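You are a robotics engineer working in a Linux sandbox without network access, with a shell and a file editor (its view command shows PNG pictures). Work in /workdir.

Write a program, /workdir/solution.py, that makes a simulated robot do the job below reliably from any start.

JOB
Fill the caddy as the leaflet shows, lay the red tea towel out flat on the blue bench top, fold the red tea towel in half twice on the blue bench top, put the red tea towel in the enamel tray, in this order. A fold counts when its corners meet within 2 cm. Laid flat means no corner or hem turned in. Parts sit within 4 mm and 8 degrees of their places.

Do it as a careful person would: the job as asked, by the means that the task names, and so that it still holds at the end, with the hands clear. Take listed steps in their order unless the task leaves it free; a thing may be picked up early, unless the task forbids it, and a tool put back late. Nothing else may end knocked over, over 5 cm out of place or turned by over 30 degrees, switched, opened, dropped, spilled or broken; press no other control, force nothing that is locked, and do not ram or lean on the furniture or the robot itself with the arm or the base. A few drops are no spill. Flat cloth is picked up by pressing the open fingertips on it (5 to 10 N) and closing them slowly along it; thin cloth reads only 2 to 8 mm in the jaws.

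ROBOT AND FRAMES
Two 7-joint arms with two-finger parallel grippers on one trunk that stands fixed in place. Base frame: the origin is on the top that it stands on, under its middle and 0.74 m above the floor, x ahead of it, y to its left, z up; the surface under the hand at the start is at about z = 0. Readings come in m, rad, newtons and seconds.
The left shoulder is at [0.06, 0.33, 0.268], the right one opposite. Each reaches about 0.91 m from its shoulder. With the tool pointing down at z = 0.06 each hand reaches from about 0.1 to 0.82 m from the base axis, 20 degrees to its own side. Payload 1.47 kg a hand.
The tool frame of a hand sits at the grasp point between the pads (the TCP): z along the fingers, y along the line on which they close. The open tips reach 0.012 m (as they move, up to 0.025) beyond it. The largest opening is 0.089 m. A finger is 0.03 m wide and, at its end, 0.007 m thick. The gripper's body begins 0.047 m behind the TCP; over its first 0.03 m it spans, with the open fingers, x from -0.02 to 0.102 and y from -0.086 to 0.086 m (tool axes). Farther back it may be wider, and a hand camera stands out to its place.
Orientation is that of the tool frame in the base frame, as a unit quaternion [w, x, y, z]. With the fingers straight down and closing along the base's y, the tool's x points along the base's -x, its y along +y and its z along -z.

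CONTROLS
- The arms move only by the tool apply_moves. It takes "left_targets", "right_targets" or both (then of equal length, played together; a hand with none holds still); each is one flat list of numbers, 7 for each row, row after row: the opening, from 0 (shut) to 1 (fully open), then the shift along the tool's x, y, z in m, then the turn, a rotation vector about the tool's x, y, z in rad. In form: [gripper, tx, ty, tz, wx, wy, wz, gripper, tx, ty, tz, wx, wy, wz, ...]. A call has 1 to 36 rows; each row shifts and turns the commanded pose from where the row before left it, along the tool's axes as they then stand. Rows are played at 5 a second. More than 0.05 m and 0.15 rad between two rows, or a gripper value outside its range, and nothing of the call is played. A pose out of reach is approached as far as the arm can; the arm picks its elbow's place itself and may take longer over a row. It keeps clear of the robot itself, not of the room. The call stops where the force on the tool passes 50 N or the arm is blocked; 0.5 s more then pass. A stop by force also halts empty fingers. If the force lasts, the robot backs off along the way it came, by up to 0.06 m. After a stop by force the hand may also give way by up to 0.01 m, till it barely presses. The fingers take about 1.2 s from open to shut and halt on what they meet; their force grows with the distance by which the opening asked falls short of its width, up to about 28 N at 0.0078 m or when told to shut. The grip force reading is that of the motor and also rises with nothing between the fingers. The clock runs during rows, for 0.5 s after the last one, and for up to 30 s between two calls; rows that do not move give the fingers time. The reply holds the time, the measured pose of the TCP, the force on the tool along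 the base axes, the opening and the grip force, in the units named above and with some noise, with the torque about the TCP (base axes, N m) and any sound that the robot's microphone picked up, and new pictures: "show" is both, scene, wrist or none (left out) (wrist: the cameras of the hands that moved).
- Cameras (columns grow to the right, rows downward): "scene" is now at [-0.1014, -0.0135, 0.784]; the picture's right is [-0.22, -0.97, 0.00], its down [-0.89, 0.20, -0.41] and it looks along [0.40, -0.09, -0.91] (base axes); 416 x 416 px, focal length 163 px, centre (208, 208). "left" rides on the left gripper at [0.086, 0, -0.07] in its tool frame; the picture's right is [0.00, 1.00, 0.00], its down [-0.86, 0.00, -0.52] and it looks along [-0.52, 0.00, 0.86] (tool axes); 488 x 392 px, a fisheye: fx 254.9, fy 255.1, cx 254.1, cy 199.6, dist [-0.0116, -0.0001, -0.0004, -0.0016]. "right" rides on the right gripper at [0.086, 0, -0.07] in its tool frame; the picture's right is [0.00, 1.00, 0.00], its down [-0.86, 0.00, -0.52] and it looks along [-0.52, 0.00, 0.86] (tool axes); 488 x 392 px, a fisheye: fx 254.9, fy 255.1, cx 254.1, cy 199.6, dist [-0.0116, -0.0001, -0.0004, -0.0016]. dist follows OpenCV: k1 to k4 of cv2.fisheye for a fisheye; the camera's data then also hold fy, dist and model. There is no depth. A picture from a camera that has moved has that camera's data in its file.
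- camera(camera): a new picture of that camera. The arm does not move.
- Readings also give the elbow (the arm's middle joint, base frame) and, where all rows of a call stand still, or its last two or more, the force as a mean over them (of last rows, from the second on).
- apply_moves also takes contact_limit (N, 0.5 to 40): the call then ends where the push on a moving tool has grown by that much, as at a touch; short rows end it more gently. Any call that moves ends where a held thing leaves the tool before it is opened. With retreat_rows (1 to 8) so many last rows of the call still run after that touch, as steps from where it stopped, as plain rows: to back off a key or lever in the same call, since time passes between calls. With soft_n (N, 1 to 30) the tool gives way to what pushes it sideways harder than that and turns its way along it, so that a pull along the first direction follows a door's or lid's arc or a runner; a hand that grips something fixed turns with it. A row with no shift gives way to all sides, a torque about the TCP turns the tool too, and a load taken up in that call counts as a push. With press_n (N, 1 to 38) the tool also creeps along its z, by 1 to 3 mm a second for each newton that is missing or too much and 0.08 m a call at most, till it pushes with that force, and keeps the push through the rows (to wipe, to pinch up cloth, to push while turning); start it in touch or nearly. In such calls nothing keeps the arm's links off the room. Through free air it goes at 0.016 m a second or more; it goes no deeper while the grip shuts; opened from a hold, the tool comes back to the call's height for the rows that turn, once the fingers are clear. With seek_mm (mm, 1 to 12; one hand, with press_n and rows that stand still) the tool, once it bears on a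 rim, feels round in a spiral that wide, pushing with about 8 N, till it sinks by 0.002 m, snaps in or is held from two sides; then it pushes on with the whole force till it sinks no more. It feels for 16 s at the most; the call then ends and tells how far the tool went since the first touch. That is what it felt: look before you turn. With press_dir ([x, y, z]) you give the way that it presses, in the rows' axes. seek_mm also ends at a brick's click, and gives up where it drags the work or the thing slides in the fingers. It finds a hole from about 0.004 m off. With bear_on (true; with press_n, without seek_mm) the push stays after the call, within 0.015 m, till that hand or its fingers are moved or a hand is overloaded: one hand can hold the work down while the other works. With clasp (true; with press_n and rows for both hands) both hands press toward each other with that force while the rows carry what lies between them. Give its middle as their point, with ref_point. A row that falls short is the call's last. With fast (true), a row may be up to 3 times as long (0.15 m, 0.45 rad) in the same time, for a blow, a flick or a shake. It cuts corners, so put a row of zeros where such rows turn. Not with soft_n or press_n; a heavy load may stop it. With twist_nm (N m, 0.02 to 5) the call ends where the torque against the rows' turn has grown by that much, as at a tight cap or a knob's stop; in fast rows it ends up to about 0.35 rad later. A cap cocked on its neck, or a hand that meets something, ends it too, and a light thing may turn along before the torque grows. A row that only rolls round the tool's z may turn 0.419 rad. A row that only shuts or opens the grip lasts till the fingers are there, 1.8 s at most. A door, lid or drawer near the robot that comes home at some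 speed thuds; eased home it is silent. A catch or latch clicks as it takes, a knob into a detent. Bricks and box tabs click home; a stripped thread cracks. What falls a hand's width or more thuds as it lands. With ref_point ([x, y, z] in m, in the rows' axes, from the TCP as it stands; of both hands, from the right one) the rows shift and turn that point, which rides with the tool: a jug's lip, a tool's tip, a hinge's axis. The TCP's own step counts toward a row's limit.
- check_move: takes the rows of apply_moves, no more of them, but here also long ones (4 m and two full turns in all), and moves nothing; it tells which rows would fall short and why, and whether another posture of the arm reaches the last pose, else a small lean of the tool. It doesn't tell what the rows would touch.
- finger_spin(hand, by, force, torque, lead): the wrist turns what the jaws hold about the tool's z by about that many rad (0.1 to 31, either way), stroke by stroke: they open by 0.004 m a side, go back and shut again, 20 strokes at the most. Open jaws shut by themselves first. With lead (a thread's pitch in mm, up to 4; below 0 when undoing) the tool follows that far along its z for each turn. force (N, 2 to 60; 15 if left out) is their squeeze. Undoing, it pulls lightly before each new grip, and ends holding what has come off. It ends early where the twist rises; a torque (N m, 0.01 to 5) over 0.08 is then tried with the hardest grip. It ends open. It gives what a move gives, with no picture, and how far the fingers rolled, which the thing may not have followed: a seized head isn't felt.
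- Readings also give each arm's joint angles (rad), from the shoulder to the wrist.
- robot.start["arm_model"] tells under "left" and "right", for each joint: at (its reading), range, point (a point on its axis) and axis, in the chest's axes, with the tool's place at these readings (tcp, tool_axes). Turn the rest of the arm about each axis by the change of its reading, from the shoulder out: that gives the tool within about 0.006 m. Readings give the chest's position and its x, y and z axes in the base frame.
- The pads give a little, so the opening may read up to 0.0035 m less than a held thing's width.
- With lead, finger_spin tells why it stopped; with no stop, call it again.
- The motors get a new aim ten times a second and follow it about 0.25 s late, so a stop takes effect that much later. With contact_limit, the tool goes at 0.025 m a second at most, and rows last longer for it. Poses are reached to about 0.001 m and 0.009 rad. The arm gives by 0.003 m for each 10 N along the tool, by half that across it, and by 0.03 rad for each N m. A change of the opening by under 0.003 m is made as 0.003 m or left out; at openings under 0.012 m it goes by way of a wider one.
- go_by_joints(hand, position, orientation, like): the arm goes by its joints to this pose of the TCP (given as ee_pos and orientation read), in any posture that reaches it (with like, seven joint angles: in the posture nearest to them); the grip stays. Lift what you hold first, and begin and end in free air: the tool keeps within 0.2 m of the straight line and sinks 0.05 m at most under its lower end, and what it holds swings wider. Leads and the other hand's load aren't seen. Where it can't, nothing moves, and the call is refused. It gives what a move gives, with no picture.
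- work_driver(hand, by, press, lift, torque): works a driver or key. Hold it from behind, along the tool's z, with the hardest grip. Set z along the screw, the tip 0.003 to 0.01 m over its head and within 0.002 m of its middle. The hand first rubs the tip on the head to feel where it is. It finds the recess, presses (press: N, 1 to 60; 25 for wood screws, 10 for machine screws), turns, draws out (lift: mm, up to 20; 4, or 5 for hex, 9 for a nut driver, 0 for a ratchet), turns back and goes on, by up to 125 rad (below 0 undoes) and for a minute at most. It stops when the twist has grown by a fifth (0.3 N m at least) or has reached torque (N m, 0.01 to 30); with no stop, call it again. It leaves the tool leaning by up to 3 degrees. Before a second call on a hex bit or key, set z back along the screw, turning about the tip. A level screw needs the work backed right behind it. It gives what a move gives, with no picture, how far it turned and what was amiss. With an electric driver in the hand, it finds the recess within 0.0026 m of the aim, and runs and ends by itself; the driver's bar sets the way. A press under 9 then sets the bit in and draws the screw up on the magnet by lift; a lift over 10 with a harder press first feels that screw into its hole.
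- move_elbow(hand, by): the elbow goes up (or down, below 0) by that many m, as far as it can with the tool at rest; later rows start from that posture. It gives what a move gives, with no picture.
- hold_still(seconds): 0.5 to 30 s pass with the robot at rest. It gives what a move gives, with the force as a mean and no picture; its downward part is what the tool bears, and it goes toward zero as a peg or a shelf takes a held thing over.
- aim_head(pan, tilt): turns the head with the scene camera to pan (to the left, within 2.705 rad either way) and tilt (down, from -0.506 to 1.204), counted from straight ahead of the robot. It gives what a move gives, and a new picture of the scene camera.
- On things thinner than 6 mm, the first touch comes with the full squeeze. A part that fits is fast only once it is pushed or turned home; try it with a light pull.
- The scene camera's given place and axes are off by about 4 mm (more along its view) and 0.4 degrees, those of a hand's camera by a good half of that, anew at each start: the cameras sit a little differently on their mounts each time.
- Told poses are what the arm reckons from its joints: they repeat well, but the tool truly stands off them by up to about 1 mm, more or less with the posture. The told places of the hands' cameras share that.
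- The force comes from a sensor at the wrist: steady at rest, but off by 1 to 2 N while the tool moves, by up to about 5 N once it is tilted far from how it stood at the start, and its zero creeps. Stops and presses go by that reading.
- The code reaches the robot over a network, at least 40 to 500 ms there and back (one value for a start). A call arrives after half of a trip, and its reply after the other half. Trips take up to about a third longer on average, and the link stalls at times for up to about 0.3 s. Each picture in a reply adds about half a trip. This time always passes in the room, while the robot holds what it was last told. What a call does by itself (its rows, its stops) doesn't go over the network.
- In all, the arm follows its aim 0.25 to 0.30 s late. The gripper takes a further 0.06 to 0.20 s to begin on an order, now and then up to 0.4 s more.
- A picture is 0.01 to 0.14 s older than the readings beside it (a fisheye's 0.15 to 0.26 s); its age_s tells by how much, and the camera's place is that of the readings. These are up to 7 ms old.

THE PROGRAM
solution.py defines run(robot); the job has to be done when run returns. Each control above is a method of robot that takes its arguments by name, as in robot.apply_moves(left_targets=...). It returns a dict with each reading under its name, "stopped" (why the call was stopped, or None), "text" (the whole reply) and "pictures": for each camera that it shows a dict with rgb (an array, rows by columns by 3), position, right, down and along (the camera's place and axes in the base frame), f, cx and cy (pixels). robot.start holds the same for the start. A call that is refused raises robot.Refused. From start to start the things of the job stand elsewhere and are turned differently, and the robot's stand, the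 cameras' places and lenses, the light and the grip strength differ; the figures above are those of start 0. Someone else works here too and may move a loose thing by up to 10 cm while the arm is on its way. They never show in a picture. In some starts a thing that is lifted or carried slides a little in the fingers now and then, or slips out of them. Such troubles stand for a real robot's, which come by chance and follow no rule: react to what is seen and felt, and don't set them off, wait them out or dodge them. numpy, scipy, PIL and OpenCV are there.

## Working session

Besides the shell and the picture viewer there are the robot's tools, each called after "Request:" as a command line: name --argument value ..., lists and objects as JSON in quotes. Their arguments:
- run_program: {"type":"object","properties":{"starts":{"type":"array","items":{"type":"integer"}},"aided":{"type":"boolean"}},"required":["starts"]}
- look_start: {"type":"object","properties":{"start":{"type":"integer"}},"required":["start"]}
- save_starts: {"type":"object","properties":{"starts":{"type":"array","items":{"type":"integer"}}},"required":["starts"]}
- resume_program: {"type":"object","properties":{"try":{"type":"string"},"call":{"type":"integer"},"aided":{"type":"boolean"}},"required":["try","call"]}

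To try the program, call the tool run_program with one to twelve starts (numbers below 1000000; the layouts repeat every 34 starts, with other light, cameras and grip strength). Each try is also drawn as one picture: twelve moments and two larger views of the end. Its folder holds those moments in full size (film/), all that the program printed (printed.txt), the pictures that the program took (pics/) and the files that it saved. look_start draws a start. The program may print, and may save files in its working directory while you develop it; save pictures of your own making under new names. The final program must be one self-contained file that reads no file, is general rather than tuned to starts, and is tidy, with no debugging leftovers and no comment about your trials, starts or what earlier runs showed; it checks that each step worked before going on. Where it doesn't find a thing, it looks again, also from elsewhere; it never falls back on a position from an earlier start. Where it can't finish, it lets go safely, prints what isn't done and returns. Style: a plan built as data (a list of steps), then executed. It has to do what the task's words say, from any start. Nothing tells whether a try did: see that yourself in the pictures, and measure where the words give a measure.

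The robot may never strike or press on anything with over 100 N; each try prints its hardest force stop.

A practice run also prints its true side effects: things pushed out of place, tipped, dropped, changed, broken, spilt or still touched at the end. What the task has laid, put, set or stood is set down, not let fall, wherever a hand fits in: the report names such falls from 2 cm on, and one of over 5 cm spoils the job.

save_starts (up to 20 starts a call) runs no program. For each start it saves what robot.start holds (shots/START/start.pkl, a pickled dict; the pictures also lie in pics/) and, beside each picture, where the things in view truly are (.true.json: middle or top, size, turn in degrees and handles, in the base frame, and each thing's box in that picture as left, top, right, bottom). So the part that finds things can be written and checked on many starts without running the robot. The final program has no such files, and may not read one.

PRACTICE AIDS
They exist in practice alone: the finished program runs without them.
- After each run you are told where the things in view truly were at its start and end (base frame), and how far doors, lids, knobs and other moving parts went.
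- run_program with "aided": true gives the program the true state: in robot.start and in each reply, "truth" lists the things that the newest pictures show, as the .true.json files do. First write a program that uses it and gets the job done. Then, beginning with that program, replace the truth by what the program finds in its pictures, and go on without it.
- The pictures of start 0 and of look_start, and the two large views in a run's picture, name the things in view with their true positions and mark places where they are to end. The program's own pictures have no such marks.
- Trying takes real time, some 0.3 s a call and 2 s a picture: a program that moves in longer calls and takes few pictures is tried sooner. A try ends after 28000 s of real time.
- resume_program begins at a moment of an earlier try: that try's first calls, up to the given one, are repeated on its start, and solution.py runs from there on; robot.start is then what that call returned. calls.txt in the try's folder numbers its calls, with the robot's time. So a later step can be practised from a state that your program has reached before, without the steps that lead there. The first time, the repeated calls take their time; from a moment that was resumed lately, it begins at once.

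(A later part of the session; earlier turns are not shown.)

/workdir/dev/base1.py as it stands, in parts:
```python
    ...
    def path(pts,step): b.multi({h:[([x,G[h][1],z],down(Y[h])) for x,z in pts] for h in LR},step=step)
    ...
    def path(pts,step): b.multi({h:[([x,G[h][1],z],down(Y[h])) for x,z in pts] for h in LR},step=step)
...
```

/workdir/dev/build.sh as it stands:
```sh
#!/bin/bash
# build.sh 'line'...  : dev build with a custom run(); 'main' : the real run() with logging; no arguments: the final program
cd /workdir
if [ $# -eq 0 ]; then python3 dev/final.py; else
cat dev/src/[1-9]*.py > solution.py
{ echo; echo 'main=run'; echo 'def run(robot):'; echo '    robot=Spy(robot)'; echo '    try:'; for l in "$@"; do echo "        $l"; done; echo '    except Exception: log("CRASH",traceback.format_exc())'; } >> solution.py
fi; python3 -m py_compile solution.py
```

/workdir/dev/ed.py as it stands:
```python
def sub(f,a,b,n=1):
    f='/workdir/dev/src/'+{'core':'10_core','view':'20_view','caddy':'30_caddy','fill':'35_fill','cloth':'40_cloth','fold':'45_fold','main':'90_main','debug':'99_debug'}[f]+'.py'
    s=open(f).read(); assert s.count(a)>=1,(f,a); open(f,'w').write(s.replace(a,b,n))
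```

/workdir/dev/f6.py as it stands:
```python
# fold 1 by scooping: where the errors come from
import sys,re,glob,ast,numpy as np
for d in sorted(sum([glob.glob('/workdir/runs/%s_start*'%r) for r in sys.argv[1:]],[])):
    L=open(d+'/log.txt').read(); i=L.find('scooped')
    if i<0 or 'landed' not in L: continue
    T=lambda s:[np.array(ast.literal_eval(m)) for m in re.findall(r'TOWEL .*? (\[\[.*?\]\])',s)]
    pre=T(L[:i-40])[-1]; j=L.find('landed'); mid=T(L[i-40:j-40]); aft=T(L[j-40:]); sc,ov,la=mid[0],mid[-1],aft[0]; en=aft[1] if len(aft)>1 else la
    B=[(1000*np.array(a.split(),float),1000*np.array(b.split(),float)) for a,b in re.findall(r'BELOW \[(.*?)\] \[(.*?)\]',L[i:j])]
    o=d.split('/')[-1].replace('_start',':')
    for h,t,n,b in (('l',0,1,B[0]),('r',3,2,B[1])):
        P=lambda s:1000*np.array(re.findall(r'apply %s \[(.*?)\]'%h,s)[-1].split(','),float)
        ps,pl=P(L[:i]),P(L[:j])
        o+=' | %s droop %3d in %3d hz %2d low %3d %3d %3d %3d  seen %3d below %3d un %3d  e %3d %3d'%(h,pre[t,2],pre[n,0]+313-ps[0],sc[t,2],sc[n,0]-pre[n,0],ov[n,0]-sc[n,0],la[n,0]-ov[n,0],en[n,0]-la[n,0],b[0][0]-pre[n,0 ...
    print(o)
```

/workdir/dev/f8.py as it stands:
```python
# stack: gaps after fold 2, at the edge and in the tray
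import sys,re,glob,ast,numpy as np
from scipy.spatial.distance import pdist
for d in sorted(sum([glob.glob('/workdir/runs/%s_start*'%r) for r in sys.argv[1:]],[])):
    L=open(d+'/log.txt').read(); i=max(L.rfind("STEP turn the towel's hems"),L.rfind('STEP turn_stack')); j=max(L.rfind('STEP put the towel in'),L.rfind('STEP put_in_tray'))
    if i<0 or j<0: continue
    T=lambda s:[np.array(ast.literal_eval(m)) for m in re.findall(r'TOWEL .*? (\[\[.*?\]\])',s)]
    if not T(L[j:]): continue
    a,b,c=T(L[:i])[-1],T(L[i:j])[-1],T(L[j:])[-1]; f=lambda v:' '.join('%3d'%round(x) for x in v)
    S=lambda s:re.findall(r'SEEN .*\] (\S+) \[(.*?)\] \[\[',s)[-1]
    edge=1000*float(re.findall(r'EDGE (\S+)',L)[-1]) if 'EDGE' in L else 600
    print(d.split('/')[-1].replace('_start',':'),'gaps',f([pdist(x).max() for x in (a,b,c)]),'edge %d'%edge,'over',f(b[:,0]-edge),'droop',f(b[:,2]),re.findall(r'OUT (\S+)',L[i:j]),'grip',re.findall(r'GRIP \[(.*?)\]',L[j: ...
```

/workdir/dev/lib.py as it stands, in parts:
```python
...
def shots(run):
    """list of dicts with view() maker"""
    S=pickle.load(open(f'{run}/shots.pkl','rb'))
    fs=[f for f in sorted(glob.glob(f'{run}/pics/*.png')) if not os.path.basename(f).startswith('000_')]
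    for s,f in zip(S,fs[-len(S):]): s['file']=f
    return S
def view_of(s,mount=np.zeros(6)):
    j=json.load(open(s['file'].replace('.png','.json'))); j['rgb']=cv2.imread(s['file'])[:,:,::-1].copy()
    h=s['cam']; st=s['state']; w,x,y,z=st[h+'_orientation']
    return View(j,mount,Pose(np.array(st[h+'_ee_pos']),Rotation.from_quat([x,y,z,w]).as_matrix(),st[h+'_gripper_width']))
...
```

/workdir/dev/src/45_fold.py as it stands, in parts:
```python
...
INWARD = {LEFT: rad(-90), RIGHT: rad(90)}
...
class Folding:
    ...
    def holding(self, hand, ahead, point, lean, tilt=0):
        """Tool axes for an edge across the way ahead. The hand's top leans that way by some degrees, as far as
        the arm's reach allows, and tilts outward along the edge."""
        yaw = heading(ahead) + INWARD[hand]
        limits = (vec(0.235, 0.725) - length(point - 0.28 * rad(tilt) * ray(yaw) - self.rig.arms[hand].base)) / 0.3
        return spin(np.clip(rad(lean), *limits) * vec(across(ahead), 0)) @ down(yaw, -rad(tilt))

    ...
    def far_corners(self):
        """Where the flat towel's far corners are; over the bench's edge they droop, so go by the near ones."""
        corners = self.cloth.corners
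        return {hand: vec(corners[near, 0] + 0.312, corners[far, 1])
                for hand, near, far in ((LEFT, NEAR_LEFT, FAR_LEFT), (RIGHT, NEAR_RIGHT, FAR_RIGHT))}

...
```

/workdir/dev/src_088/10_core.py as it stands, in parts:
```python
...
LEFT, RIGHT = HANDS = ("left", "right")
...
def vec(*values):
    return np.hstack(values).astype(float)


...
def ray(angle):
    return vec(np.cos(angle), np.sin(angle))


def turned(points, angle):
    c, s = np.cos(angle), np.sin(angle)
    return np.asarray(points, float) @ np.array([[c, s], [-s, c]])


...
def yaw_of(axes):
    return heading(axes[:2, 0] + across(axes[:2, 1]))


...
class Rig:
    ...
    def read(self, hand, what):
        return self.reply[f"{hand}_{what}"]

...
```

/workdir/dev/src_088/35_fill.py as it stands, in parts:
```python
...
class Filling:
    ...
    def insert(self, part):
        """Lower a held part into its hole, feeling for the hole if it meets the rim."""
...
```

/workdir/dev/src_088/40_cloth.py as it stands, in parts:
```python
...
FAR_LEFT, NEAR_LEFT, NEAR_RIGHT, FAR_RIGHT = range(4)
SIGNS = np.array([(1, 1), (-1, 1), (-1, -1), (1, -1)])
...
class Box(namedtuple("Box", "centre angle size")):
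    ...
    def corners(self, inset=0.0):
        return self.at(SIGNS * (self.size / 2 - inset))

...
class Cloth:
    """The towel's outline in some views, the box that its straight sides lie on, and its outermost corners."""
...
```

```bash
cd /workdir/dev; cat > /tmp/e.py <<'E'
import sys; sys.path.insert(0,'/workdir/dev')
from ed import sub
sub('fold','''SCOOPING = {LEFT: (22, 25), RIGHT: (33, 0)}''','''SCOOPING = {LEFT: (24, 25), RIGHT: (31, 0)}''')
sub('fold','''vec(0.235, 0.725)''','''vec(0.235, 0.755)''')
sub('fold','''max(0.008 - 0.085 * abs(holding(lean)[2, 1]), -0.034)''','''max(0.005 - 0.088 * abs(holding(lean)[2, 1]), -0.034)''')
sub('fold','''widths = [0.085] * len(way) + [*np.linspace(0.085, 0.014, 9), 0, 0]''','''widths = [0.088] * len(way) + [*np.linspace(0.085, 0.014, 9), 0, 0]''')
E
python3 /tmp/e.py; cd ..; python3 dev/mock.py & sed -n '/STEP fold the towel in half/,/RETRY/p' runs/090_start322/log.txt | grep -E "TOWEL|SEEN|SHORT|ASIDE|apply [lr].*F \[.*, (\d\d|[3-9])\.[0-9]\]" | cut -c1-170 | head -24; wait
```

```text
SHORT [42. 50.]
  #202 apply l [0.5715, -0.0167, 0.0259] F [-1.6, -0.2, 5.1] w 0.0 11.5 t 376.3 elb [0.26 0.2  0.45]
  #202 apply r [0.572, -0.4027, 0.0257] F [-1.8, 0.3, 6.4] w 0.0 14.1 t 376.3 elb [ 0.24 -0.35  0.51]
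TOWEL fold the towel in half  [[612, 20, -2], [302, 14, 1], [306, -443, 1], [622, -432, -1]] open 1.0 top 0.003 gaps 01 310 32 316 | 03 452 12 457 02 554 13 548
  SEEN True [ 0.4594 -0.2141] 0.5 [0.3226 0.464 ] [[609, 18], [306, 12], [311, -444], [621, -432]]
SHORT [ 1. -4.]
  #214 apply l [0.5719, -0.0134, 0.0258] F [-1.8, 0.3, 6.4] w 0.0 11.8 t 401.0 elb [0.26 0.2  0.45]
  #214 apply r [0.5687, -0.4018, 0.0258] F [1.0, 0.4, 4.8] w 0.0 14.5 t 401.0 elb [ 0.23 -0.36  0.51]
TOWEL fold the towel in half  [[615, 18, -5], [306, 16, 1], [305, -442, 1], [619, -433, 0]] open 1.0 top 0.004 gaps 01 309 32 314 | 03 451 12 458 02 554 13 547
  SEEN True [ 0.4605 -0.214 ] 0.0 [0.321 0.464] [[616, 11], [312, 15], [309, -440], [619, -433]]
SHORT [-5. -2.]
  #226 apply l [0.5702, -0.0194, 0.0259] F [2.0, 0.5, 5.0] w 0.0 12.0 t 426.2 elb [0.26 0.2  0.45]
  #226 apply r [0.5704, -0.4026, 0.0257] F [1.4, 0.6, 5.7] w 0.0 14.2 t 426.2 elb [ 0.23 -0.36  0.51]
TOWEL fold the towel in half  [[614, 18, -4], [306, 16, 1], [305, -442, 1], [619, -433, 0]] open 1.0 top 0.003 gaps 01 308 32 314 | 03 451 12 458 02 554 13 547
  SEEN True [ 0.46   -0.2135] 0.0 [0.32  0.465] [[614, 14], [312, 15], [308, -439], [618, -434]]
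SHORT [-5. -1.]
  #238 apply l [0.5696, -0.0164, 0.0259] F [2.0, 0.1, 5.4] w 0.0 11.8 t 450.8 elb [0.26 0.2  0.45]
  #238 apply r [0.5696, -0.4039, 0.0257] F [0.9, -0.2, 4.4] w 0.0 13.7 t 450.8 elb [ 0.24 -0.36  0.51]
TOWEL fold the towel in half  [[614, 18, -4], [306, 16, 1], [305, -442, 1], [619, -433, 0]] open 1.0 top 0.004 gaps 01 308 32 314 | 03 451 12 458 02 554 13 547
  SEEN True [ 0.46  -0.214] 0.0 [0.32  0.464] [[615, 12], [312, 15], [309, -441], [618, -434]]
SHORT [44. 45.]
  #286 apply l [0.5718, -0.0131, 0.0258] F [-2.0, 0.5, 6.0] w 0.0 16.4 t 538.0 elb [0.26 0.2  0.45]
  #286 apply r [0.5718, -0.4019, 0.0258] F [-1.7, 0.1, 5.8] w 0.0 16.6 t 538.0 elb [ 0.24 -0.36  0.51]
TOWEL fold the towel in half  [[614, 21, -5], [304, 18, 1], [304, -439, 1], [620, -432, 0]] open 1.0 top 0.003 gaps 01 310 32 316 | 03 453 12 457 02 554 13 549grep: warning: stray \ before d
grep: warning: stray \ before d
```

```bash
cd /workdir; cat > dev/evc.py <<'E'
exec(open('/workdir/dev/lib.py').read())
def groups(S):
    out=[]
    for i,s in enumerate(S):
        if s['cam']!='right': continue
        p=np.array(s['state']['right_ee_pos'])
        if p[2]<0.2: continue
        w,x,y,z=s['state']['right_orientation']; yaw=yaw_of(Rotation.from_quat([x,y,z,w]).as_matrix())
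        if out and abs(p[2]-0.31)<0.004 and abs(abs(yaw)-np.pi/2)<0.1 and s['n']-out[-1][-1]['n']<4: out[-1].append(s)
        else: out.append([s])
    return out
def refine(c,k,lo=0.01,hi=0.05):
    x,y=(turned(c.outline-c.corners[k],-c.box.angle)*-SIGNS[k]).T
    dx=np.median(x[(y>lo)&(y<hi)&(x<0.015)]); dy=np.median(y[(x>lo)&(x<hi)&(y<0.015)])
    return c.corners[k]-turned(vec(dx,dy)*SIGNS[k],c.box.angle)
if __name__=='__main__':
  A=[]
  for d in sorted(glob.glob('runs/088_start*')+glob.glob('runs/089_start*')+glob.glob('runs/090_start*')):
    S=shots(d); k=[i for i,s in enumerate(S) if s['cam']=='left']
    if not k: continue
    g=groups(S[:k[0]])[-1]; c=Cloth([view_of(s,s['mount']) for s in g]); t=np.array(g[-1]['truth']['red tea towel']['own_corners'])[:,:2]
    A.append([np.hstack([1000*(f(k)-t[k]) for k in range(4)]) for f in (lambda k:c.corners[k],lambda k:refine(c,k),lambda k:refine(c,k,.005,.03),lambda k:refine(c,k,.02,.08))])
  A=np.array(A); print(len(A)); print(np.nanmean(A,0).round(1)); print(np.nanstd(A,0).round(1))
E
python3 dev/evc.py 2>/dev/null
```

```text
35
[[-4.9 -4.1  2.3 -1.5  0.3  0.7 -3.8  0.9]
 [-0.5 -2.   1.  -2.4 -2.5 -2.2 -3.7 -1.5]
 [-0.9 -0.7  1.  -1.1 -0.9 -1.6 -2.9 -1.4]
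 [-0.  -4.6  0.5 -4.4 -4.4 -3.1 -4.9 -3.4]]
[[2.9 3.2 1.8 1.2 2.8 2.3 2.  2.1]
 [2.4 1.6 1.6 1.3 2.1 1.7 1.7 1.8]
 [2.3 1.8 1.6 1.2 2.2 1.8 1.7 1.6]
 [2.6 1.6 1.6 1.5 1.9 1.5 1.8 2.5]]
```

```bash
cd /workdir/dev; cat > /tmp/e.py <<'E'
import sys; sys.path.insert(0,'/workdir/dev')
from ed import sub
sub('cloth','''    def end(self, sign):''','''    def corner(self, index):
        """A corner that lies flat, measured on the two hems beside it."""
        inward = turned(self.corners[index] - self.outline, -self.box.angle) * SIGNS[index]
        beside = (np.abs(inward[:, ::-1] - 0.018) < 0.013) & (inward < 0.015)
        offset = [np.median(inward[hem, axis]) if hem.any() else 0 for axis, hem in enumerate(beside.T)]
        return self.corners[index] - turned(offset * SIGNS[index], self.box.angle)

    def end(self, sign):''')
sub('fold','''        corners = self.cloth.corners
        return {hand: vec(corners[near, 0] + 0.312, corners[far, 1])
''','''        return {hand: vec(self.cloth.corner(near)[0] + 0.312, self.cloth.corner(far)[1])
''')
sub('fold','''            if max(map(abs, short.values())) < 0.004:
                return
            paths = {hand: [(far[hand] + (out - 0.05, 0) + 0.03 * ray(INWARD[hand]), INWARD[hand])
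                            for out in (0, short[hand] + 0.002 * np.sign(short[hand]))] for hand in HANDS}
''','''            if all(-0.006 < way < 0.004 for way in short.values()):
                return
            paths = {hand: [(far[hand] + (out - (0.05 if way > -0.003 else 0.26), 0) + 0.03 * ray(INWARD[hand]), INWARD[hand])
                            for out in (0, way + 0.002 * np.sign(way))] for hand, way in short.items()}
''')
sub('fold','''"""Draw the flat towel by its far corners till''','''"""Draw the flat towel by its leading corners till''')
sub('fold','''        box, corners, far = self.cloth.box, self.cloth.corners, self.far_corners()
        near = {LEFT: corners[NEAR_LEFT], RIGHT: corners[NEAR_RIGHT]}
''','''        box, far = self.cloth.box, self.far_corners()
        near = {LEFT: self.cloth.corner(NEAR_LEFT), RIGHT: self.cloth.corner(NEAR_RIGHT)}
''')
sub('fold','''{LEFT: -0.03 * left, RIGHT: 0.022 * left}''','''{LEFT: -0.033 * left, RIGHT: 0.024 * left}''')
sub('fold','''{LEFT: 0.031 * ahead + 0.001 * left, RIGHT: 0.032 * ahead - 0.003 * left}''','''{LEFT: 0.033 * ahead + 0.005 * left, RIGHT: 0.033 * ahead - 0.003 * left}''')
E
python3 /tmp/e.py; cd ..; python3 dev/mock.py 0 1 6 7 33; dev/build.sh 'main(robot)'
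```

```text
(no output)
```

Request:
run_program --starts '[306,310,316,318,320,324,322,307,313,314,329,333]' --aided true

```text
start 306: the program ran to its end; ended at 535 s after 258 calls; force stops 0; side effects: none; picture: runs/092_start306/film.png
truly, at the start (base frame, m): sauce caddy middle [0.497, -0.673, 0.017], turned 100.0 degrees; tomato sauce bottle middle [0.262, -0.492, 0.065], turned 70.0 degrees; mustard bottle middle [0.37, -0.644, 0.065], turned 105.0 degrees; relish bottle middle [0.398, -0.833, 0.065], turned -137.0 degrees; salt pot middle [0.256, -0.585, 0.035], turned 15.0 degrees; pepper pot middle [0.348, -0.561, 0.035], turned -8.0 degrees; herb pot middle [0.273, -0.718, 0.035], turned 79.0 degrees; red tea towel middle [0.312, -0.293, 0.003], its own corners [[0.385, -0.255, 0.002], [0.136, -0.082, 0.004], [0.298, -0.318, 0.002], [0.483, -0.504, 0.004]], 72% lying open; blue bench top top [0.24, -0.3, 0.0], turned 90.0 degrees; towel tray top [0.395, 0.045, 0.004], turned 90.0 degrees; leaflet middle [0.045, -0.658, 0.133], turned 81.0 degrees; enamel tray middle [0.395, 0.045, 0.015], turned 90.0 degrees
truly, at the end (base frame, m): sauce caddy middle [0.497, -0.673, 0.017], turned 100.0 degrees; relish bottle middle [0.455, -0.615, 0.073], turned -141.0 degrees; herb pot middle [0.516, -0.607, 0.043], turned 73.0 degrees; red tea towel middle [0.407, 0.052, 0.009], its own corners [[0.52, 0.118, 0.006], [0.517, 0.126, 0.005], [0.515, 0.123, 0.01], [0.513, 0.123, 0.008]], 26% lying open; blue bench top top [0.24, -0.3, 0.0], turned 90.0 degrees; towel tray top [0.395, 0.045, 0.004], turned 90.0 degrees; enamel tray middle [0.395, 0.045, 0.015], turned 90.0 degrees
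The caddy is filled, and the towel lies folded in the tray.

start 310: the program ran to its end; ended at 549 s after 254 calls; force stops 0; side effects: none; picture: runs/092_start310/film.png
truly, at the start (base frame, m): sauce caddy middle [0.49, -0.675, 0.017], turned 83.0 degrees; tomato sauce bottle middle [0.267, -0.471, 0.065], turned -164.0 degrees; mustard bottle middle [0.29, -0.551, 0.065], turned 171.0 degrees; relish bottle middle [0.268, -0.711, 0.065], turned 119.0 degrees; salt pot middle [0.262, -0.634, 0.035], turned 145.0 degrees; pepper pot middle [0.365, -0.527, 0.035], turned -10.0 degrees; herb pot middle [0.315, -0.822, 0.035], turned -14.0 degrees; red tea towel middle [0.401, -0.303, 0.003], its own corners [[0.476, -0.266, 0.002], [0.228, -0.09, 0.004], [0.388, -0.327, 0.002], [0.569, -0.516, 0.004]], 72% lying open; blue bench top top [0.24, -0.3, 0.0], turned 90.0 degrees; towel tray top [0.395, 0.045, 0.004], turned 90.0 degrees; leaflet middle [0.038, -0.659, 0.133], turned 95.0 degrees; enamel tray middle [0.395, 0.045, 0.015], turned 90.0 degrees
truly, at the end (base frame, m): sauce caddy middle [0.49, -0.675, 0.017], turned 83.0 degrees; relish bottle middle [0.468, -0.609, 0.073], turned 111.0 degrees; herb pot middle [0.529, -0.615, 0.043], turned -20.0 degrees; red tea towel middle [0.409, 0.05, 0.009], its own corners [[0.516, 0.122, 0.006], [0.515, 0.124, 0.005], [0.515, 0.13, 0.009], [0.518, 0.126, 0.008]], 26% lying open; blue bench top top [0.24, -0.3, 0.0], turned 90.0 degrees; towel tray top [0.395, 0.045, 0.004], turned 90.0 degrees; enamel tray middle [0.395, 0.045, 0.015], turned 90.0 degrees
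The caddy is filled, and the towel lies folded in the tray.

start 316: the program ran to its end; ended at 503 s after 242 calls; force stops 0; side effects: none; picture: runs/092_start316/film.png
truly, at the start (base frame, m): sauce caddy middle [0.507, -0.657, 0.017], turned 86.0 degrees; tomato sauce bottle middle [0.329, -0.558, 0.065], turned 68.0 degrees; mustard bottle middle [0.271, -0.733, 0.065], turned -35.0 degrees; salt pot middle [0.296, -0.863, 0.035], turned 66.0 degrees; pepper pot middle [0.41, -0.801, 0.035], turned -124.0 degrees; red tea towel middle [0.353, -0.288, 0.003], its own corners [[0.425, -0.248, 0.002], [0.171, -0.084, 0.004], [0.341, -0.314, 0.002], [0.531, -0.494, 0.004]], 72% lying open; blue bench top top [0.24, -0.3, 0.0], turned 90.0 degrees; towel tray top [0.395, 0.045, 0.004], turned 90.0 degrees; leaflet middle [0.096, -0.765, 0.133], turned 87.0 degrees; enamel tray middle [0.395, 0.045, 0.015], turned 90.0 degrees
truly, at the end (base frame, m): sauce caddy middle [0.507, -0.657, 0.017], turned 86.0 degrees; relish bottle middle [0.481, -0.594, 0.073], turned 29.0 degrees; herb pot middle [0.542, -0.598, 0.043], turned 130.0 degrees; red tea towel middle [0.407, 0.047, 0.008], its own corners [[0.521, 0.114, 0.007], [0.52, 0.114, 0.005], [0.518, 0.118, 0.009], [0.519, 0.116, 0.008]], 27% lying open; blue bench top top [0.24, -0.3, 0.0], turned 90.0 degrees; towel tray top [0.395, 0.045, 0.004], turned 90.0 degrees; enamel tray middle [0.395, 0.045, 0.015], turned 90.0 degrees
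The caddy is filled, and the towel lies folded in the tray.

start 318: the program ran to its end; ended at 505 s after 252 calls; force stops 0; side effects: none; picture: runs/092_start318/film.png
truly, at the start (base frame, m): sauce caddy middle [0.519, -0.647, 0.017], turned 87.0 degrees; tomato sauce bottle middle [0.222, -0.618, 0.065], turned 99.0 degrees; mustard bottle middle [0.367, -0.752, 0.065], turned 22.0 degrees; relish bottle middle [0.258, -0.791, 0.065], turned 118.0 degrees; salt pot middle [0.331, -0.544, 0.035], turned 139.0 degrees; pepper pot middle [0.412, -0.554, 0.035], turned 8.0 degrees; herb pot middle [0.295, -0.723, 0.035], turned -114.0 degrees; red tea towel middle [0.403, -0.297, 0.003], its own corners [[0.478, -0.261, 0.002], [0.232, -0.082, 0.004], [0.39, -0.321, 0.002], [0.569, -0.511, 0.004]], 72% lying open; blue bench top top [0.24, -0.3, 0.0], turned 90.0 degrees; towel tray top [0.395, 0.045, 0.004], turned 90.0 degrees; leaflet middle [0.066, -0.662, 0.133], turned 94.0 degrees; enamel tray middle [0.395, 0.045, 0.015], turned 90.0 degrees
truly, at the end (base frame, m): sauce caddy middle [0.518, -0.647, 0.017], turned 87.0 degrees; mustard bottle middle [0.488, -0.644, 0.073], turned 19.0 degrees; relish bottle middle [0.49, -0.583, 0.073], turned 114.0 degrees; herb pot middle [0.554, -0.587, 0.043], turned -118.0 degrees; red tea towel middle [0.406, 0.044, 0.009], its own corners [[0.519, 0.122, 0.006], [0.516, 0.123, 0.005], [0.508, 0.118, 0.01], [0.513, 0.117, 0.008]], 26% lying open; blue bench top top [0.24, -0.3, 0.0], turned 90.0 degrees; towel tray top [0.395, 0.045, 0.004], turned 90.0 degrees; enamel tray middle [0.395, 0.045, 0.015], turned 90.0 degrees
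The caddy is filled, and the towel lies folded in the tray.

start 320: the program ran to its end; ended at 468 s after 245 calls; force stops 0; side effects: none; picture: runs/092_start320/film.png
truly, at the start (base frame, m): sauce caddy middle [0.488, -0.777, 0.017], turned 93.0 degrees; tomato sauce bottle middle [0.28, -0.578, 0.065], turned -60.0 degrees; mustard bottle middle [0.377, -0.597, 0.065], turned -60.0 degrees; relish bottle middle [0.531, -0.561, 0.065], turned 30.0 degrees; salt pot middle [0.316, -0.742, 0.035], turned 73.0 degrees; pepper pot middle [0.486, -0.629, 0.035], turned 134.0 degrees; herb pot middle [0.235, -0.682, 0.035], turned -152.0 degrees; red tea towel middle [0.371, -0.292, 0.003], its own corners [[0.444, -0.251, 0.002], [0.187, -0.088, 0.005], [0.358, -0.317, 0.002], [0.55, -0.496, 0.004]], 72% lying open; blue bench top top [0.24, -0.3, 0.0], turned 90.0 degrees; towel tray top [0.395, 0.045, 0.004], turned 90.0 degrees; leaflet middle [0.058, -0.686, 0.133], turned 83.0 degrees; enamel tray middle [0.395, 0.045, 0.015], turned 90.0 degrees
truly, at the end (base frame, m): red tea towel middle [0.404, 0.048, 0.008], its own corners [[0.513, 0.119, 0.006], [0.515, 0.115, 0.005], [0.506, 0.131, 0.01], [0.511, 0.127, 0.007]], 28% lying open; blue bench top top [0.24, -0.3, 0.0], turned 90.0 degrees; towel tray top [0.395, 0.045, 0.004], turned 90.0 degrees; enamel tray middle [0.395, 0.045, 0.015], turned 90.0 degrees
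The caddy is filled, and the towel lies folded in the tray.

start 324: the program ran to its end; ended at 514 s after 244 calls; force stops 0; side effects: none; picture: runs/092_start324/film.png
truly, at the start (base frame, m): sauce caddy middle [0.491, -0.749, 0.017], turned -89.0 degrees; tomato sauce bottle middle [0.41, -0.609, 0.065], turned -77.0 degrees; mustard bottle middle [0.309, -0.595, 0.065], turned 45.0 degrees; relish bottle middle [0.109, -0.453, 0.065], turned -69.0 degrees; salt pot middle [0.538, -0.544, 0.035], turned 103.0 degrees; pepper pot middle [0.309, -0.837, 0.035], turned -179.0 degrees; herb pot middle [0.38, -0.762, 0.035], turned 118.0 degrees; red tea towel middle [0.398, -0.296, 0.003], its own corners [[0.47, -0.258, 0.002], [0.222, -0.085, 0.004], [0.384, -0.321, 0.002], [0.569, -0.506, 0.004]], 72% lying open; blue bench top top [0.24, -0.3, 0.0], turned 90.0 degrees; towel tray top [0.395, 0.045, 0.004], turned 90.0 degrees; leaflet middle [0.05, -0.735, 0.133], turned 102.0 degrees; enamel tray middle [0.395, 0.045, 0.015], turned 90.0 degrees
truly, at the end (base frame, m): sauce caddy middle [0.491, -0.749, 0.017], turned -89.0 degrees; red tea towel middle [0.404, 0.047, 0.007], its own corners [[0.517, 0.126, 0.007], [0.518, 0.121, 0.005], [0.506, 0.119, 0.01], [0.514, 0.12, 0.008]], 27% lying open; blue bench top top [0.24, -0.3, 0.0], turned 90.0 degrees; towel tray top [0.395, 0.045, 0.004], turned 90.0 degrees; enamel tray middle [0.395, 0.045, 0.015], turned 90.0 degrees
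The caddy is filled, and the towel lies folded in the tray.

start 322: the program ran to its end; ended at 495 s after 250 calls; force stops 0; side effects: none; picture: runs/092_start322/film.png
truly, at the start (base frame, m): sauce caddy middle [0.514, -0.582, 0.017], turned 88.0 degrees; tomato sauce bottle middle [0.371, -0.592, 0.065], turned -136.0 degrees; mustard bottle middle [0.226, -0.561, 0.065], turned 146.0 degrees; relish bottle middle [0.236, -0.711, 0.065], turned -11.0 degrees; salt pot middle [0.29, -0.388, 0.035], turned -108.0 degrees; pepper pot middle [0.366, -0.426, 0.035], turned 4.0 degrees; herb pot middle [0.31, -0.456, 0.035], turned -61.0 degrees; red tea towel middle [0.394, -0.225, 0.003], its own corners [[0.463, -0.18, 0.002], [0.196, -0.036, 0.004], [0.383, -0.251, 0.002], [0.587, -0.416, 0.004]], 72% lying open; blue bench top top [0.24, -0.2, 0.0], turned 90.0 degrees; towel tray top [0.395, 0.145, 0.004], turned 90.0 degrees; leaflet middle [0.066, -0.636, 0.133], turned 93.0 degrees; enamel tray middle [0.395, 0.145, 0.015], turned 90.0 degrees
truly, at the end (base frame, m): sauce caddy middle [0.519, -0.581, 0.017], turned 87.0 degrees; relish bottle middle [0.493, -0.516, 0.073], turned -14.0 degrees; herb pot middle [0.555, -0.521, 0.043], turned -124.0 degrees; red tea towel middle [0.405, 0.143, 0.008], its own corners [[0.521, 0.205, 0.006], [0.519, 0.207, 0.005], [0.515, 0.214, 0.009], [0.517, 0.21, 0.008]], 27% lying open; blue bench top top [0.24, -0.2, 0.0], turned 90.0 degrees; towel tray top [0.395, 0.145, 0.004], turned 90.0 degrees; enamel tray middle [0.395, 0.145, 0.015], turned 90.0 degrees
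The caddy is filled, and the towel lies folded in the tray.

start 307: the program ran to its end; ended at 478 s after 252 calls; force stops 0; side effects: none; picture: runs/092_start307/film.png
truly, at the start (base frame, m): sauce caddy middle [0.516, -0.576, 0.017], turned 94.0 degrees; tomato sauce bottle middle [0.208, -0.483, 0.065], turned 100.0 degrees; mustard bottle middle [0.343, -0.675, 0.065], turned 5.0 degrees; relish bottle middle [0.303, -0.774, 0.065], turned 31.0 degrees; salt pot middle [0.482, -0.785, 0.035], turned 90.0 degrees; pepper pot middle [0.314, -0.477, 0.035], turned -26.0 degrees; herb pot middle [0.198, -0.575, 0.035], turned -124.0 degrees; red tea towel middle [0.416, -0.248, 0.003], its own corners [[0.489, -0.208, 0.002], [0.234, -0.043, 0.004], [0.405, -0.273, 0.002], [0.593, -0.454, 0.004]], 72% lying open; blue bench top top [0.24, -0.25, 0.0], turned 90.0 degrees; towel tray top [0.395, 0.095, 0.004], turned 90.0 degrees; leaflet middle [0.038, -0.64, 0.133], turned 94.0 degrees; enamel tray middle [0.395, 0.095, 0.015], turned 90.0 degrees
truly, at the end (base frame, m): sauce caddy middle [0.516, -0.576, 0.017], turned 94.0 degrees; relish bottle middle [0.481, -0.516, 0.073], turned 35.0 degrees; herb pot middle [0.543, -0.509, 0.043], turned -120.0 degrees; red tea towel middle [0.406, 0.101, 0.008], its own corners [[0.517, 0.174, 0.007], [0.517, 0.174, 0.005], [0.513, 0.173, 0.01], [0.514, 0.175, 0.008]], 27% lying open; blue bench top top [0.24, -0.25, 0.0], turned 90.0 degrees; towel tray top [0.395, 0.096, 0.004], turned 90.0 degrees; enamel tray middle [0.395, 0.096, 0.015], turned 90.0 degrees
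The caddy is filled, and the towel lies folded in the tray.

start 313: the program ran to its end; ended at 466 s after 251 calls; force stops 0; side effects: none; picture: runs/092_start313/film.png
truly, at the start (base frame, m): sauce caddy middle [0.444, -0.643, 0.017], turned 94.0 degrees; tomato sauce bottle middle [0.12, -0.469, 0.065], turned 68.0 degrees; mustard bottle middle [0.255, -0.62, 0.065], turned 156.0 degrees; relish bottle middle [0.319, -0.547, 0.065], turned -94.0 degrees; salt pot middle [0.245, -0.727, 0.035], turned -84.0 degrees; pepper pot middle [0.351, -0.806, 0.035], turned -82.0 degrees; herb pot middle [0.281, -0.791, 0.035], turned -73.0 degrees; red tea towel middle [0.333, -0.303, 0.003], its own corners [[0.404, -0.261, 0.002], [0.143, -0.106, 0.004], [0.321, -0.329, 0.002], [0.518, -0.502, 0.004]], 72% lying open; blue bench top top [0.19, -0.3, 0.0], turned 90.0 degrees; towel tray top [0.345, 0.045, 0.004], turned 90.0 degrees; leaflet middle [0.001, -0.74, 0.133], turned 83.0 degrees; enamel tray middle [0.345, 0.045, 0.015], turned 90.0 degrees
truly, at the end (base frame, m): sauce caddy middle [0.444, -0.643, 0.017], turned 94.0 degrees; tomato sauce bottle middle [0.417, -0.71, 0.073], turned 12.0 degrees; mustard bottle middle [0.413, -0.647, 0.073], turned 160.0 degrees; relish bottle middle [0.411, -0.582, 0.073], turned -90.0 degrees; salt pot middle [0.48, -0.703, 0.043], turned -80.0 degrees; pepper pot middle [0.475, -0.642, 0.043], turned -78.0 degrees; herb pot middle [0.473, -0.577, 0.043], turned -54.0 degrees; red tea towel middle [0.355, 0.048, 0.009], its own corners [[0.465, 0.117, 0.006], [0.469, 0.115, 0.005], [0.461, 0.122, 0.01], [0.467, 0.122, 0.008]], 27% lying open; blue bench top top [0.19, -0.3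, 0.0], turned 90.0 degrees; towel tray top [0.345, 0.045, 0.004], turned 90.0 degrees; enamel tray middle [0.345, 0.045, 0.015], turned 90.0 degrees
The caddy is filled, and the towel lies folded in the tray.

start 314: the program ran to its end; ended at 494 s after 269 calls; force stops 0; side effects: none; picture: runs/092_start314/film.png
truly, at the start (base frame, m): sauce caddy middle [0.496, -0.597, 0.017], turned 80.0 degrees; tomato sauce bottle middle [0.313, -0.524, 0.065], turned 45.0 degrees; mustard bottle middle [0.506, -0.748, 0.065], turned 3.0 degrees; relish bottle middle [0.317, -0.663, 0.065], turned -166.0 degrees; salt pot middle [0.327, -0.446, 0.035], turned 15.0 degrees; pepper pot middle [0.317, -0.784, 0.035], turned 1.0 degrees; herb pot middle [0.346, -0.59, 0.035], turned 75.0 degrees; red tea towel middle [0.395, -0.237, 0.003], its own corners [[0.467, -0.195, 0.002], [0.21, -0.035, 0.004], [0.384, -0.262, 0.002], [0.575, -0.44, 0.004]], 72% lying open; blue bench top top [0.24, -0.25, 0.0], turned 90.0 degrees; towel tray top [0.395, 0.095, 0.004], turned 90.0 degrees; leaflet middle [0.025, -0.635, 0.133], turned 94.0 degrees; enamel tray middle [0.395, 0.095, 0.015], turned 90.0 degrees
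truly, at the end (base frame, m): sauce caddy middle [0.497, -0.597, 0.017], turned 80.0 degrees; relish bottle middle [0.478, -0.53, 0.073], turned -162.0 degrees; herb pot middle [0.538, -0.541, 0.043], turned 34.0 degrees; red tea towel middle [0.411, 0.1, 0.009], its own corners [[0.528, 0.166, 0.007], [0.522, 0.172, 0.005], [0.518, 0.169, 0.01], [0.518, 0.172, 0.008]], 26% lying open; blue bench top top [0.24, -0.25, 0.0], turned 90.0 degrees; towel tray top [0.395, 0.095, 0.004], turned 90.0 degrees; enamel tray middle [0.395, 0.095, 0.015], turned 90.0 degrees
The caddy is filled, and the towel lies folded in the tray.

start 329: the program ran to its end; ended at 495 s after 265 calls; force stops 0; side effects: none; picture: runs/092_start329/film.png
truly, at the start (base frame, m): sauce caddy middle [0.453, -0.595, 0.017], turned 93.0 degrees; tomato sauce bottle middle [0.202, -0.586, 0.065], turned -147.0 degrees; mustard bottle middle [0.162, -0.73, 0.065], turned 142.0 degrees; relish bottle middle [0.291, -0.811, 0.065], turned -20.0 degrees; salt pot middle [0.172, -0.481, 0.035], turned -77.0 degrees; pepper pot middle [0.322, -0.703, 0.035], turned -148.0 degrees; herb pot middle [0.313, -0.601, 0.035], turned 117.0 degrees; red tea towel middle [0.367, -0.245, 0.003], its own corners [[0.44, -0.205, 0.002], [0.185, -0.039, 0.004], [0.356, -0.27, 0.002], [0.544, -0.451, 0.003]], 72% lying open; blue bench top top [0.19, -0.25, 0.0], turned 90.0 degrees; towel tray top [0.345, 0.095, 0.004], turned 90.0 degrees; leaflet middle [0.009, -0.67, 0.133], turned 93.0 degrees; enamel tray middle [0.345, 0.095, 0.015], turned 90.0 degrees
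truly, at the end (base frame, m): sauce caddy middle [0.453, -0.595, 0.017], turned 93.0 degrees; mustard bottle middle [0.423, -0.596, 0.073], turned 145.0 degrees; relish bottle middle [0.421, -0.533, 0.073], turned -18.0 degrees; pepper pot middle [0.485, -0.593, 0.043], turned -129.0 degrees; herb pot middle [0.482, -0.531, 0.043], turned -180.0 degrees; red tea towel middle [0.358, 0.092, 0.009], its own corners [[0.47, 0.162, 0.006], [0.468, 0.163, 0.005], [0.463, 0.168, 0.009], [0.464, 0.168, 0.007]], 26% lying open; blue bench top top [0.19, -0.25, 0.0], turned 90.0 degrees; towel tray top [0.345, 0.095, 0.004], turned 90.0 degrees; enamel tray middle [0.345, 0.095, 0.015], turned 90.0 degrees
The caddy is filled, and the towel lies folded in the tray.

start 333: the program ran to its end; ended at 475 s after 241 calls; force stops 0; side effects: none; picture: runs/092_start333/film.png
truly, at the start (base frame, m): sauce caddy middle [0.499, -0.637, 0.017], turned 89.0 degrees; tomato sauce bottle middle [0.315, -0.773, 0.065], turned -156.0 degrees; mustard bottle middle [0.371, -0.523, 0.065], turned -89.0 degrees; relish bottle middle [0.264, -0.573, 0.065], turned 73.0 degrees; salt pot middle [0.392, -0.683, 0.035], turned -166.0 degrees; pepper pot middle [0.356, -0.585, 0.035], turned 9.0 degrees; herb pot middle [0.247, -0.7, 0.035], turned 15.0 degrees; red tea towel middle [0.315, -0.288, 0.003], its own corners [[0.385, -0.246, 0.002], [0.124, -0.091, 0.004], [0.304, -0.314, 0.002], [0.5, -0.487, 0.004]], 72% lying open; blue bench top top [0.24, -0.3, 0.0], turned 90.0 degrees; towel tray top [0.395, 0.045, 0.004], turned 90.0 degrees; leaflet middle [0.07, -0.643, 0.133], turned 102.0 degrees; enamel tray middle [0.395, 0.045, 0.015],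 turned 90.0 degrees
truly, at the end (base frame, m): sauce caddy middle [0.499, -0.637, 0.017], turned 89.0 degrees; mustard bottle middle [0.471, -0.637, 0.073], turned -84.0 degrees; relish bottle middle [0.471, -0.573, 0.073], turned 72.0 degrees; herb pot middle [0.531, -0.574, 0.043], turned 14.0 degrees; red tea towel middle [0.404, 0.044, 0.009], its own corners [[0.51, 0.124, 0.006], [0.51, 0.12, 0.005], [0.505, 0.127, 0.009], [0.508, 0.124, 0.008]], 26% lying open; blue bench top top [0.24, -0.3, 0.0], turned 90.0 degrees; towel tray top [0.395, 0.045, 0.004], turned 90.0 degrees; enamel tray middle [0.395, 0.045, 0.015], turned 90.0 degrees
The caddy is filled, and the towel lies folded in the tray.
```

```bash
cd /workdir; cp -r dev/src dev/src_092; python3 dev/sum.py 092 | cut -c1-150; python3 dev/f6.py 092; python3 dev/f7.py 092 | cut -c1-140; python3 dev/f8.py 092 | cut -c1-125
```

```text
306 | flat 1.0/0.009 n2 | short [-1 -1] | f1 [7 2 2] [-3 4 2] | out 00,02 | f2 7 | end 8 top 0.032 rim ['-0.0127'] g 0.0043
307 | flat 1.0/0.004 n1 | short [-2 -1] | f1 [0 1 2] [-4 0 1] | out -05,01,02 | f2 5 | end 6 top 0.028 rim ['-0.0185'] g 0.004
310 | flat 1.0/0.004 n2 | short [-0 -0] | f1 [2 0 1] [2 -1 1] | out 00,-02 | f2 7 | end 8 top 0.039 rim ['-0.0142'] g 0.006
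313 | flat 1.0/0.009 n1 | short [-1 -0] | f1 [0 -2 2] [-1 1 1] | out -06,-00,00 | f2 11 | end 11 top 0.037 rim ['-0.0121'] g 0.0044
314 | flat 1.0/0.006 n2 | short [-2 -0] | f1 [7 4 2] [-7 3 1] | out -05,02,07,00 | f2 9 | end 11 top 0.036 rim ['-0.0138'] g 0.0056
316 | flat 1.0/0.006 n1 | short [-1 -1] | f1 [-1 1 2] [-1 2 2] | out -02,02 | f2 5 | end 6 top 0.032 rim ['-0.0146'] g 0.0038
318 | flat 1.0/0.017 n2 | short [-1 1] | f1 [2 1 1] [0 -3 2] | out -01,02 | f2 12 | end 12 top 0.039 rim ['-0.0195'] g 0.0057
320 | flat 1.0/0.007 n1 | short [-2 1] | f1 [-4 -4 4] [2 -2 1] | out 02,00 | f2 17 | end 19 top 0.029 rim ['-0.0131'] g 0.004
322 | flat 1.0/0.009 n1 | short [-3 -1] | f1 [2 2 2] [3 2 2] | out -00,04,01 | f2 8 | end 11 top 0.034 rim ['-0.0195'] g 0.0043
324 | flat 1.0/0.017 n1 | short [-1 -0] | f1 [-4 0 2] [-4 -3 1] | out 01,-00 | f2 13 | end 13 top 0.022 rim ['-0.0216'] g 0.0044
329 | flat 1.0/0.011 n2 | short [3 -1] | f1 [2 3 2] [-3 1 1] | out -05,-01,05,01 | f2 9 | end 9 top 0.041 rim ['-0.0147'] g 0.006
333 | flat 1.0/0.005 n1 | short [-2 -0] | f1 [-1 0 2] [1 -1 2] | out -02,03 | f2 6 | end 9 top 0.035 rim ['-0.0144'] g 0.0064
092:306 | l droop  -6 in  12 hz 31 low   3   0   0   0  seen   3 below   3 un  21  e   7   2 | r droop  -1 in  14 hz 33 low   3   2   0   0  seen  -1 below   2 un  24  e  -3   4
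092:307 | l droop  -4 in  14 hz 31 low   0   1   2   0  seen   2 below   2 un  27  e   0   1 | r droop  -2 in  17 hz 35 low   1   1   0   0  seen  -3 below  -1 un  26  e  -4   0
092:310 | l droop  -5 in  16 hz 34 low   0   0   0   0  seen  -2 below  -3 un  23  e   2   0 | r droop   0 in  12 hz 33 low   4   0   0  -1  seen   1 below   0 un  24  e   2  -1
092:313 | l droop  -7 in  16 hz 33 low   0   1   0   0  seen  -1 below   1 un  26  e   0  -2 | r droop  -1 in  15 hz 35 low   2   0  -1   0  seen   0 below   0 un  26  e  -1   1
092:314 | l droop  -5 in  10 hz 30 low   3   0   0   0  seen   5 below   1 un  23  e   7   4 | r droop  -2 in  18 hz 36 low   3   1   0   0  seen  -4 below   0 un  27  e  -7   3
092:316 | l droop  -8 in  15 hz 34 low   1   0   1   0  seen   0 below   4 un  28  e  -1   1 | r droop  -1 in  15 hz 34 low   2   0   0   0  seen   0 below   1 un  25  e  -1   2
092:318 | l droop  -8 in  16 hz 33 low   0   0   0   0  seen  -1 below  -3 un  25  e   2   1 | r droop  -3 in  23 hz 36 low   0  -2  -2  -2  seen  -7 below  -3 un  25  e   0  -3
092:320 | l droop  -9 in  16 hz 36 low   3   1   0   0  seen   0 below  -1 un  28  e  -4  -4 | r droop   0 in  14 hz 33 low   2   0   0  -1  seen   0 below   0 un  24  e   2  -2
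092:322 | l droop  -6 in  11 hz 32 low   4   1   0   0  seen   5 below   2 un  26  e   2   2 | r droop   0 in  10 hz 32 low   5   0  -1  -1  seen   4 below   3 un  25  e   3   2
092:324 | l droop  -7 in  15 hz 37 low   2   1   0   0  seen   0 below   0 un  29  e  -4   0 | r droop  -7 in  23 hz 37 low   0  -4   0  -1  seen  -8 below  -2 un  26  e  -4  -3
092:329 | l droop  -5 in  14 hz 30 low   0   2   0   0  seen   0 below  -3 un  25  e   2   3 | r droop  -2 in  16 hz 34 low   3   0   0   0  seen  -1 below   1 un  25  e  -3   1
092:333 | l droop -10 in  15 hz 35 low   1   2   0   0  seen   0 below   2 un  26  e  -1   0 | r droop   0 in  13 hz 33 low   3   2  -1   1  seen   2 below   3 un  23  e   1  -1
092:306 over  22  18 droop  -6   1 len 456 tcp-near 439 | held -14 -45  -4 , -19 -44  -6 | un  21  21 land-low  24 lowmove   0 | e   3   0 [
092:307 over  21  21 droop  -7  -3 len 456 tcp-near 440 | held   9 -48   2 , -12 -50  -1 | un  18  20 land-low  18 lowmove   0 | e  -1   2 [
092:310 over  19  21 droop  -4   0 len 458 tcp-near 440 | held -14 -53  -5 , -16 -51  -2 | un  19  22 land-low  22 lowmove   0 | e   1  -4 [
092:313 over  21  22 droop  -8  -5 len 454 tcp-near 437 | held  -8 -59  -5 , -10 -57   3 | un  23  34 land-low  18 lowmove -12 | e   2  -6 [
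092:314 over  20  19 droop  -6  -1 len 456 tcp-near 442 | held   8 -43   0 , -10 -47  -2 | un  19  20 land-low  23 lowmove   0 | e   3   0 [
092:316 over  18  17 droop  -3   1 len 456 tcp-near 441 | held -14 -47  -3 , -16 -47  -2 | un  20  23 land-low  21 lowmove   0 | e   0  -1 [
092:318 over  16  20 droop  -3  -2 len 456 tcp-near 440 | held -13 -53  -6 , -16 -51  -1 | un  21  29 land-low  20 lowmove -10 | e   6   6 [
092:320 over  19  21 droop  -3  -2 len 456 tcp-near 441 | held -12 -57  -8 , -12 -55  -4 | un  18  23 land-low  23 lowmove   0 | e   3 -11 [
092:322 over  18  17 droop  -5   0 len 454 tcp-near 440 | held -14 -53  -6 , -14 -50  -5 | un  18  21 land-low  21 lowmove   0 | e   2  -4 [
092:324 over  17  20 droop  -3  -2 len 456 tcp-near 441 | held   9 -46   0 ,  -4 -49   3 | un  21  29 land-low  22 lowmove  -9 | e   6   6 [
092:329 over  21  20 droop  -6  -3 len 456 tcp-near 438 | held -10 -51  -4 , -13 -52  -2 | un  16  20 land-low  22 lowmove   0 | e   4  -4 [
092:333 over  15  16 droop  -2   0 len 458 tcp-near 444 | held -12 -50  -4 , -17 -48  -3 | un  21  25 land-low  22 lowmove  -1 | e   0  -1 [
092:306 gaps   7  11   9 edge 600 over  23  19  19  19 droop  -2  -8   3   1 ['0.002'] grip 0.0052 end z   6   5  10   8 0.24
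092:307 gaps   5   7   6 edge 598 over  22  21  22  24 droop  -5  -8  -1  -4 ['0.002'] grip 0.0044 end z   7   5  10   8 0.23
092:310 gaps   8  10   9 edge 596 over  23  22  21  24 droop  -1  -5   4   2 ['-0.002'] grip 0.0081 end z   6   5   9   8 0.2
092:313 gaps  11  16  12 edge 549 over  19  19  12  23 droop  -1  -7   5   0 ['0.000'] grip 0.0048 end z   6   5  10   8 0.24
092:314 gaps   9  11  12 edge 600 over  24  19  19  20 droop  -1  -6   4   2 ['0.007', '0.000'] grip 0.0076 end z   7   5  10
092:316 gaps   5   9   6 edge 599 over  24  21  22  24 droop  -4  -8   0  -2 ['0.002'] grip 0.0045 end z   7   5   9   8 0.24
092:318 gaps  12  21  12 edge 599 over  27  23  23  29 droop -18 -22  -1  -6 ['0.002'] grip 0.0068 end z   6   5  10   8 0.23
092:320 gaps  17  20  19 edge 599 over  18  20  14  19 droop   1  -7   5   3 ['0.000'] grip 0.0043 end z   6   5  10   7 0.24
092:322 gaps   9  10  11 edge 601 over  22  19  19  20 droop  -4  -8   1  -2 ['0.004', '0.001'] grip 0.0047 end z   6   5   9
092:324 gaps  13  16  13 edge 599 over  26  24  16  24 droop  -7 -12   2  -3 ['-0.000'] grip 0.0044 end z   7   5  10   8 0.2
092:329 gaps   9  12  10 edge 550 over  26  23  20  24 droop  -3  -9   2  -1 ['0.005', '0.001'] grip 0.008 end z   6   5   9 
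092:333 gaps   7  11   9 edge 599 over  25  22  23  26 droop  -5 -11  -1  -5 ['0.003'] grip 0.0072 end z   6   5   9   8 0.23
```

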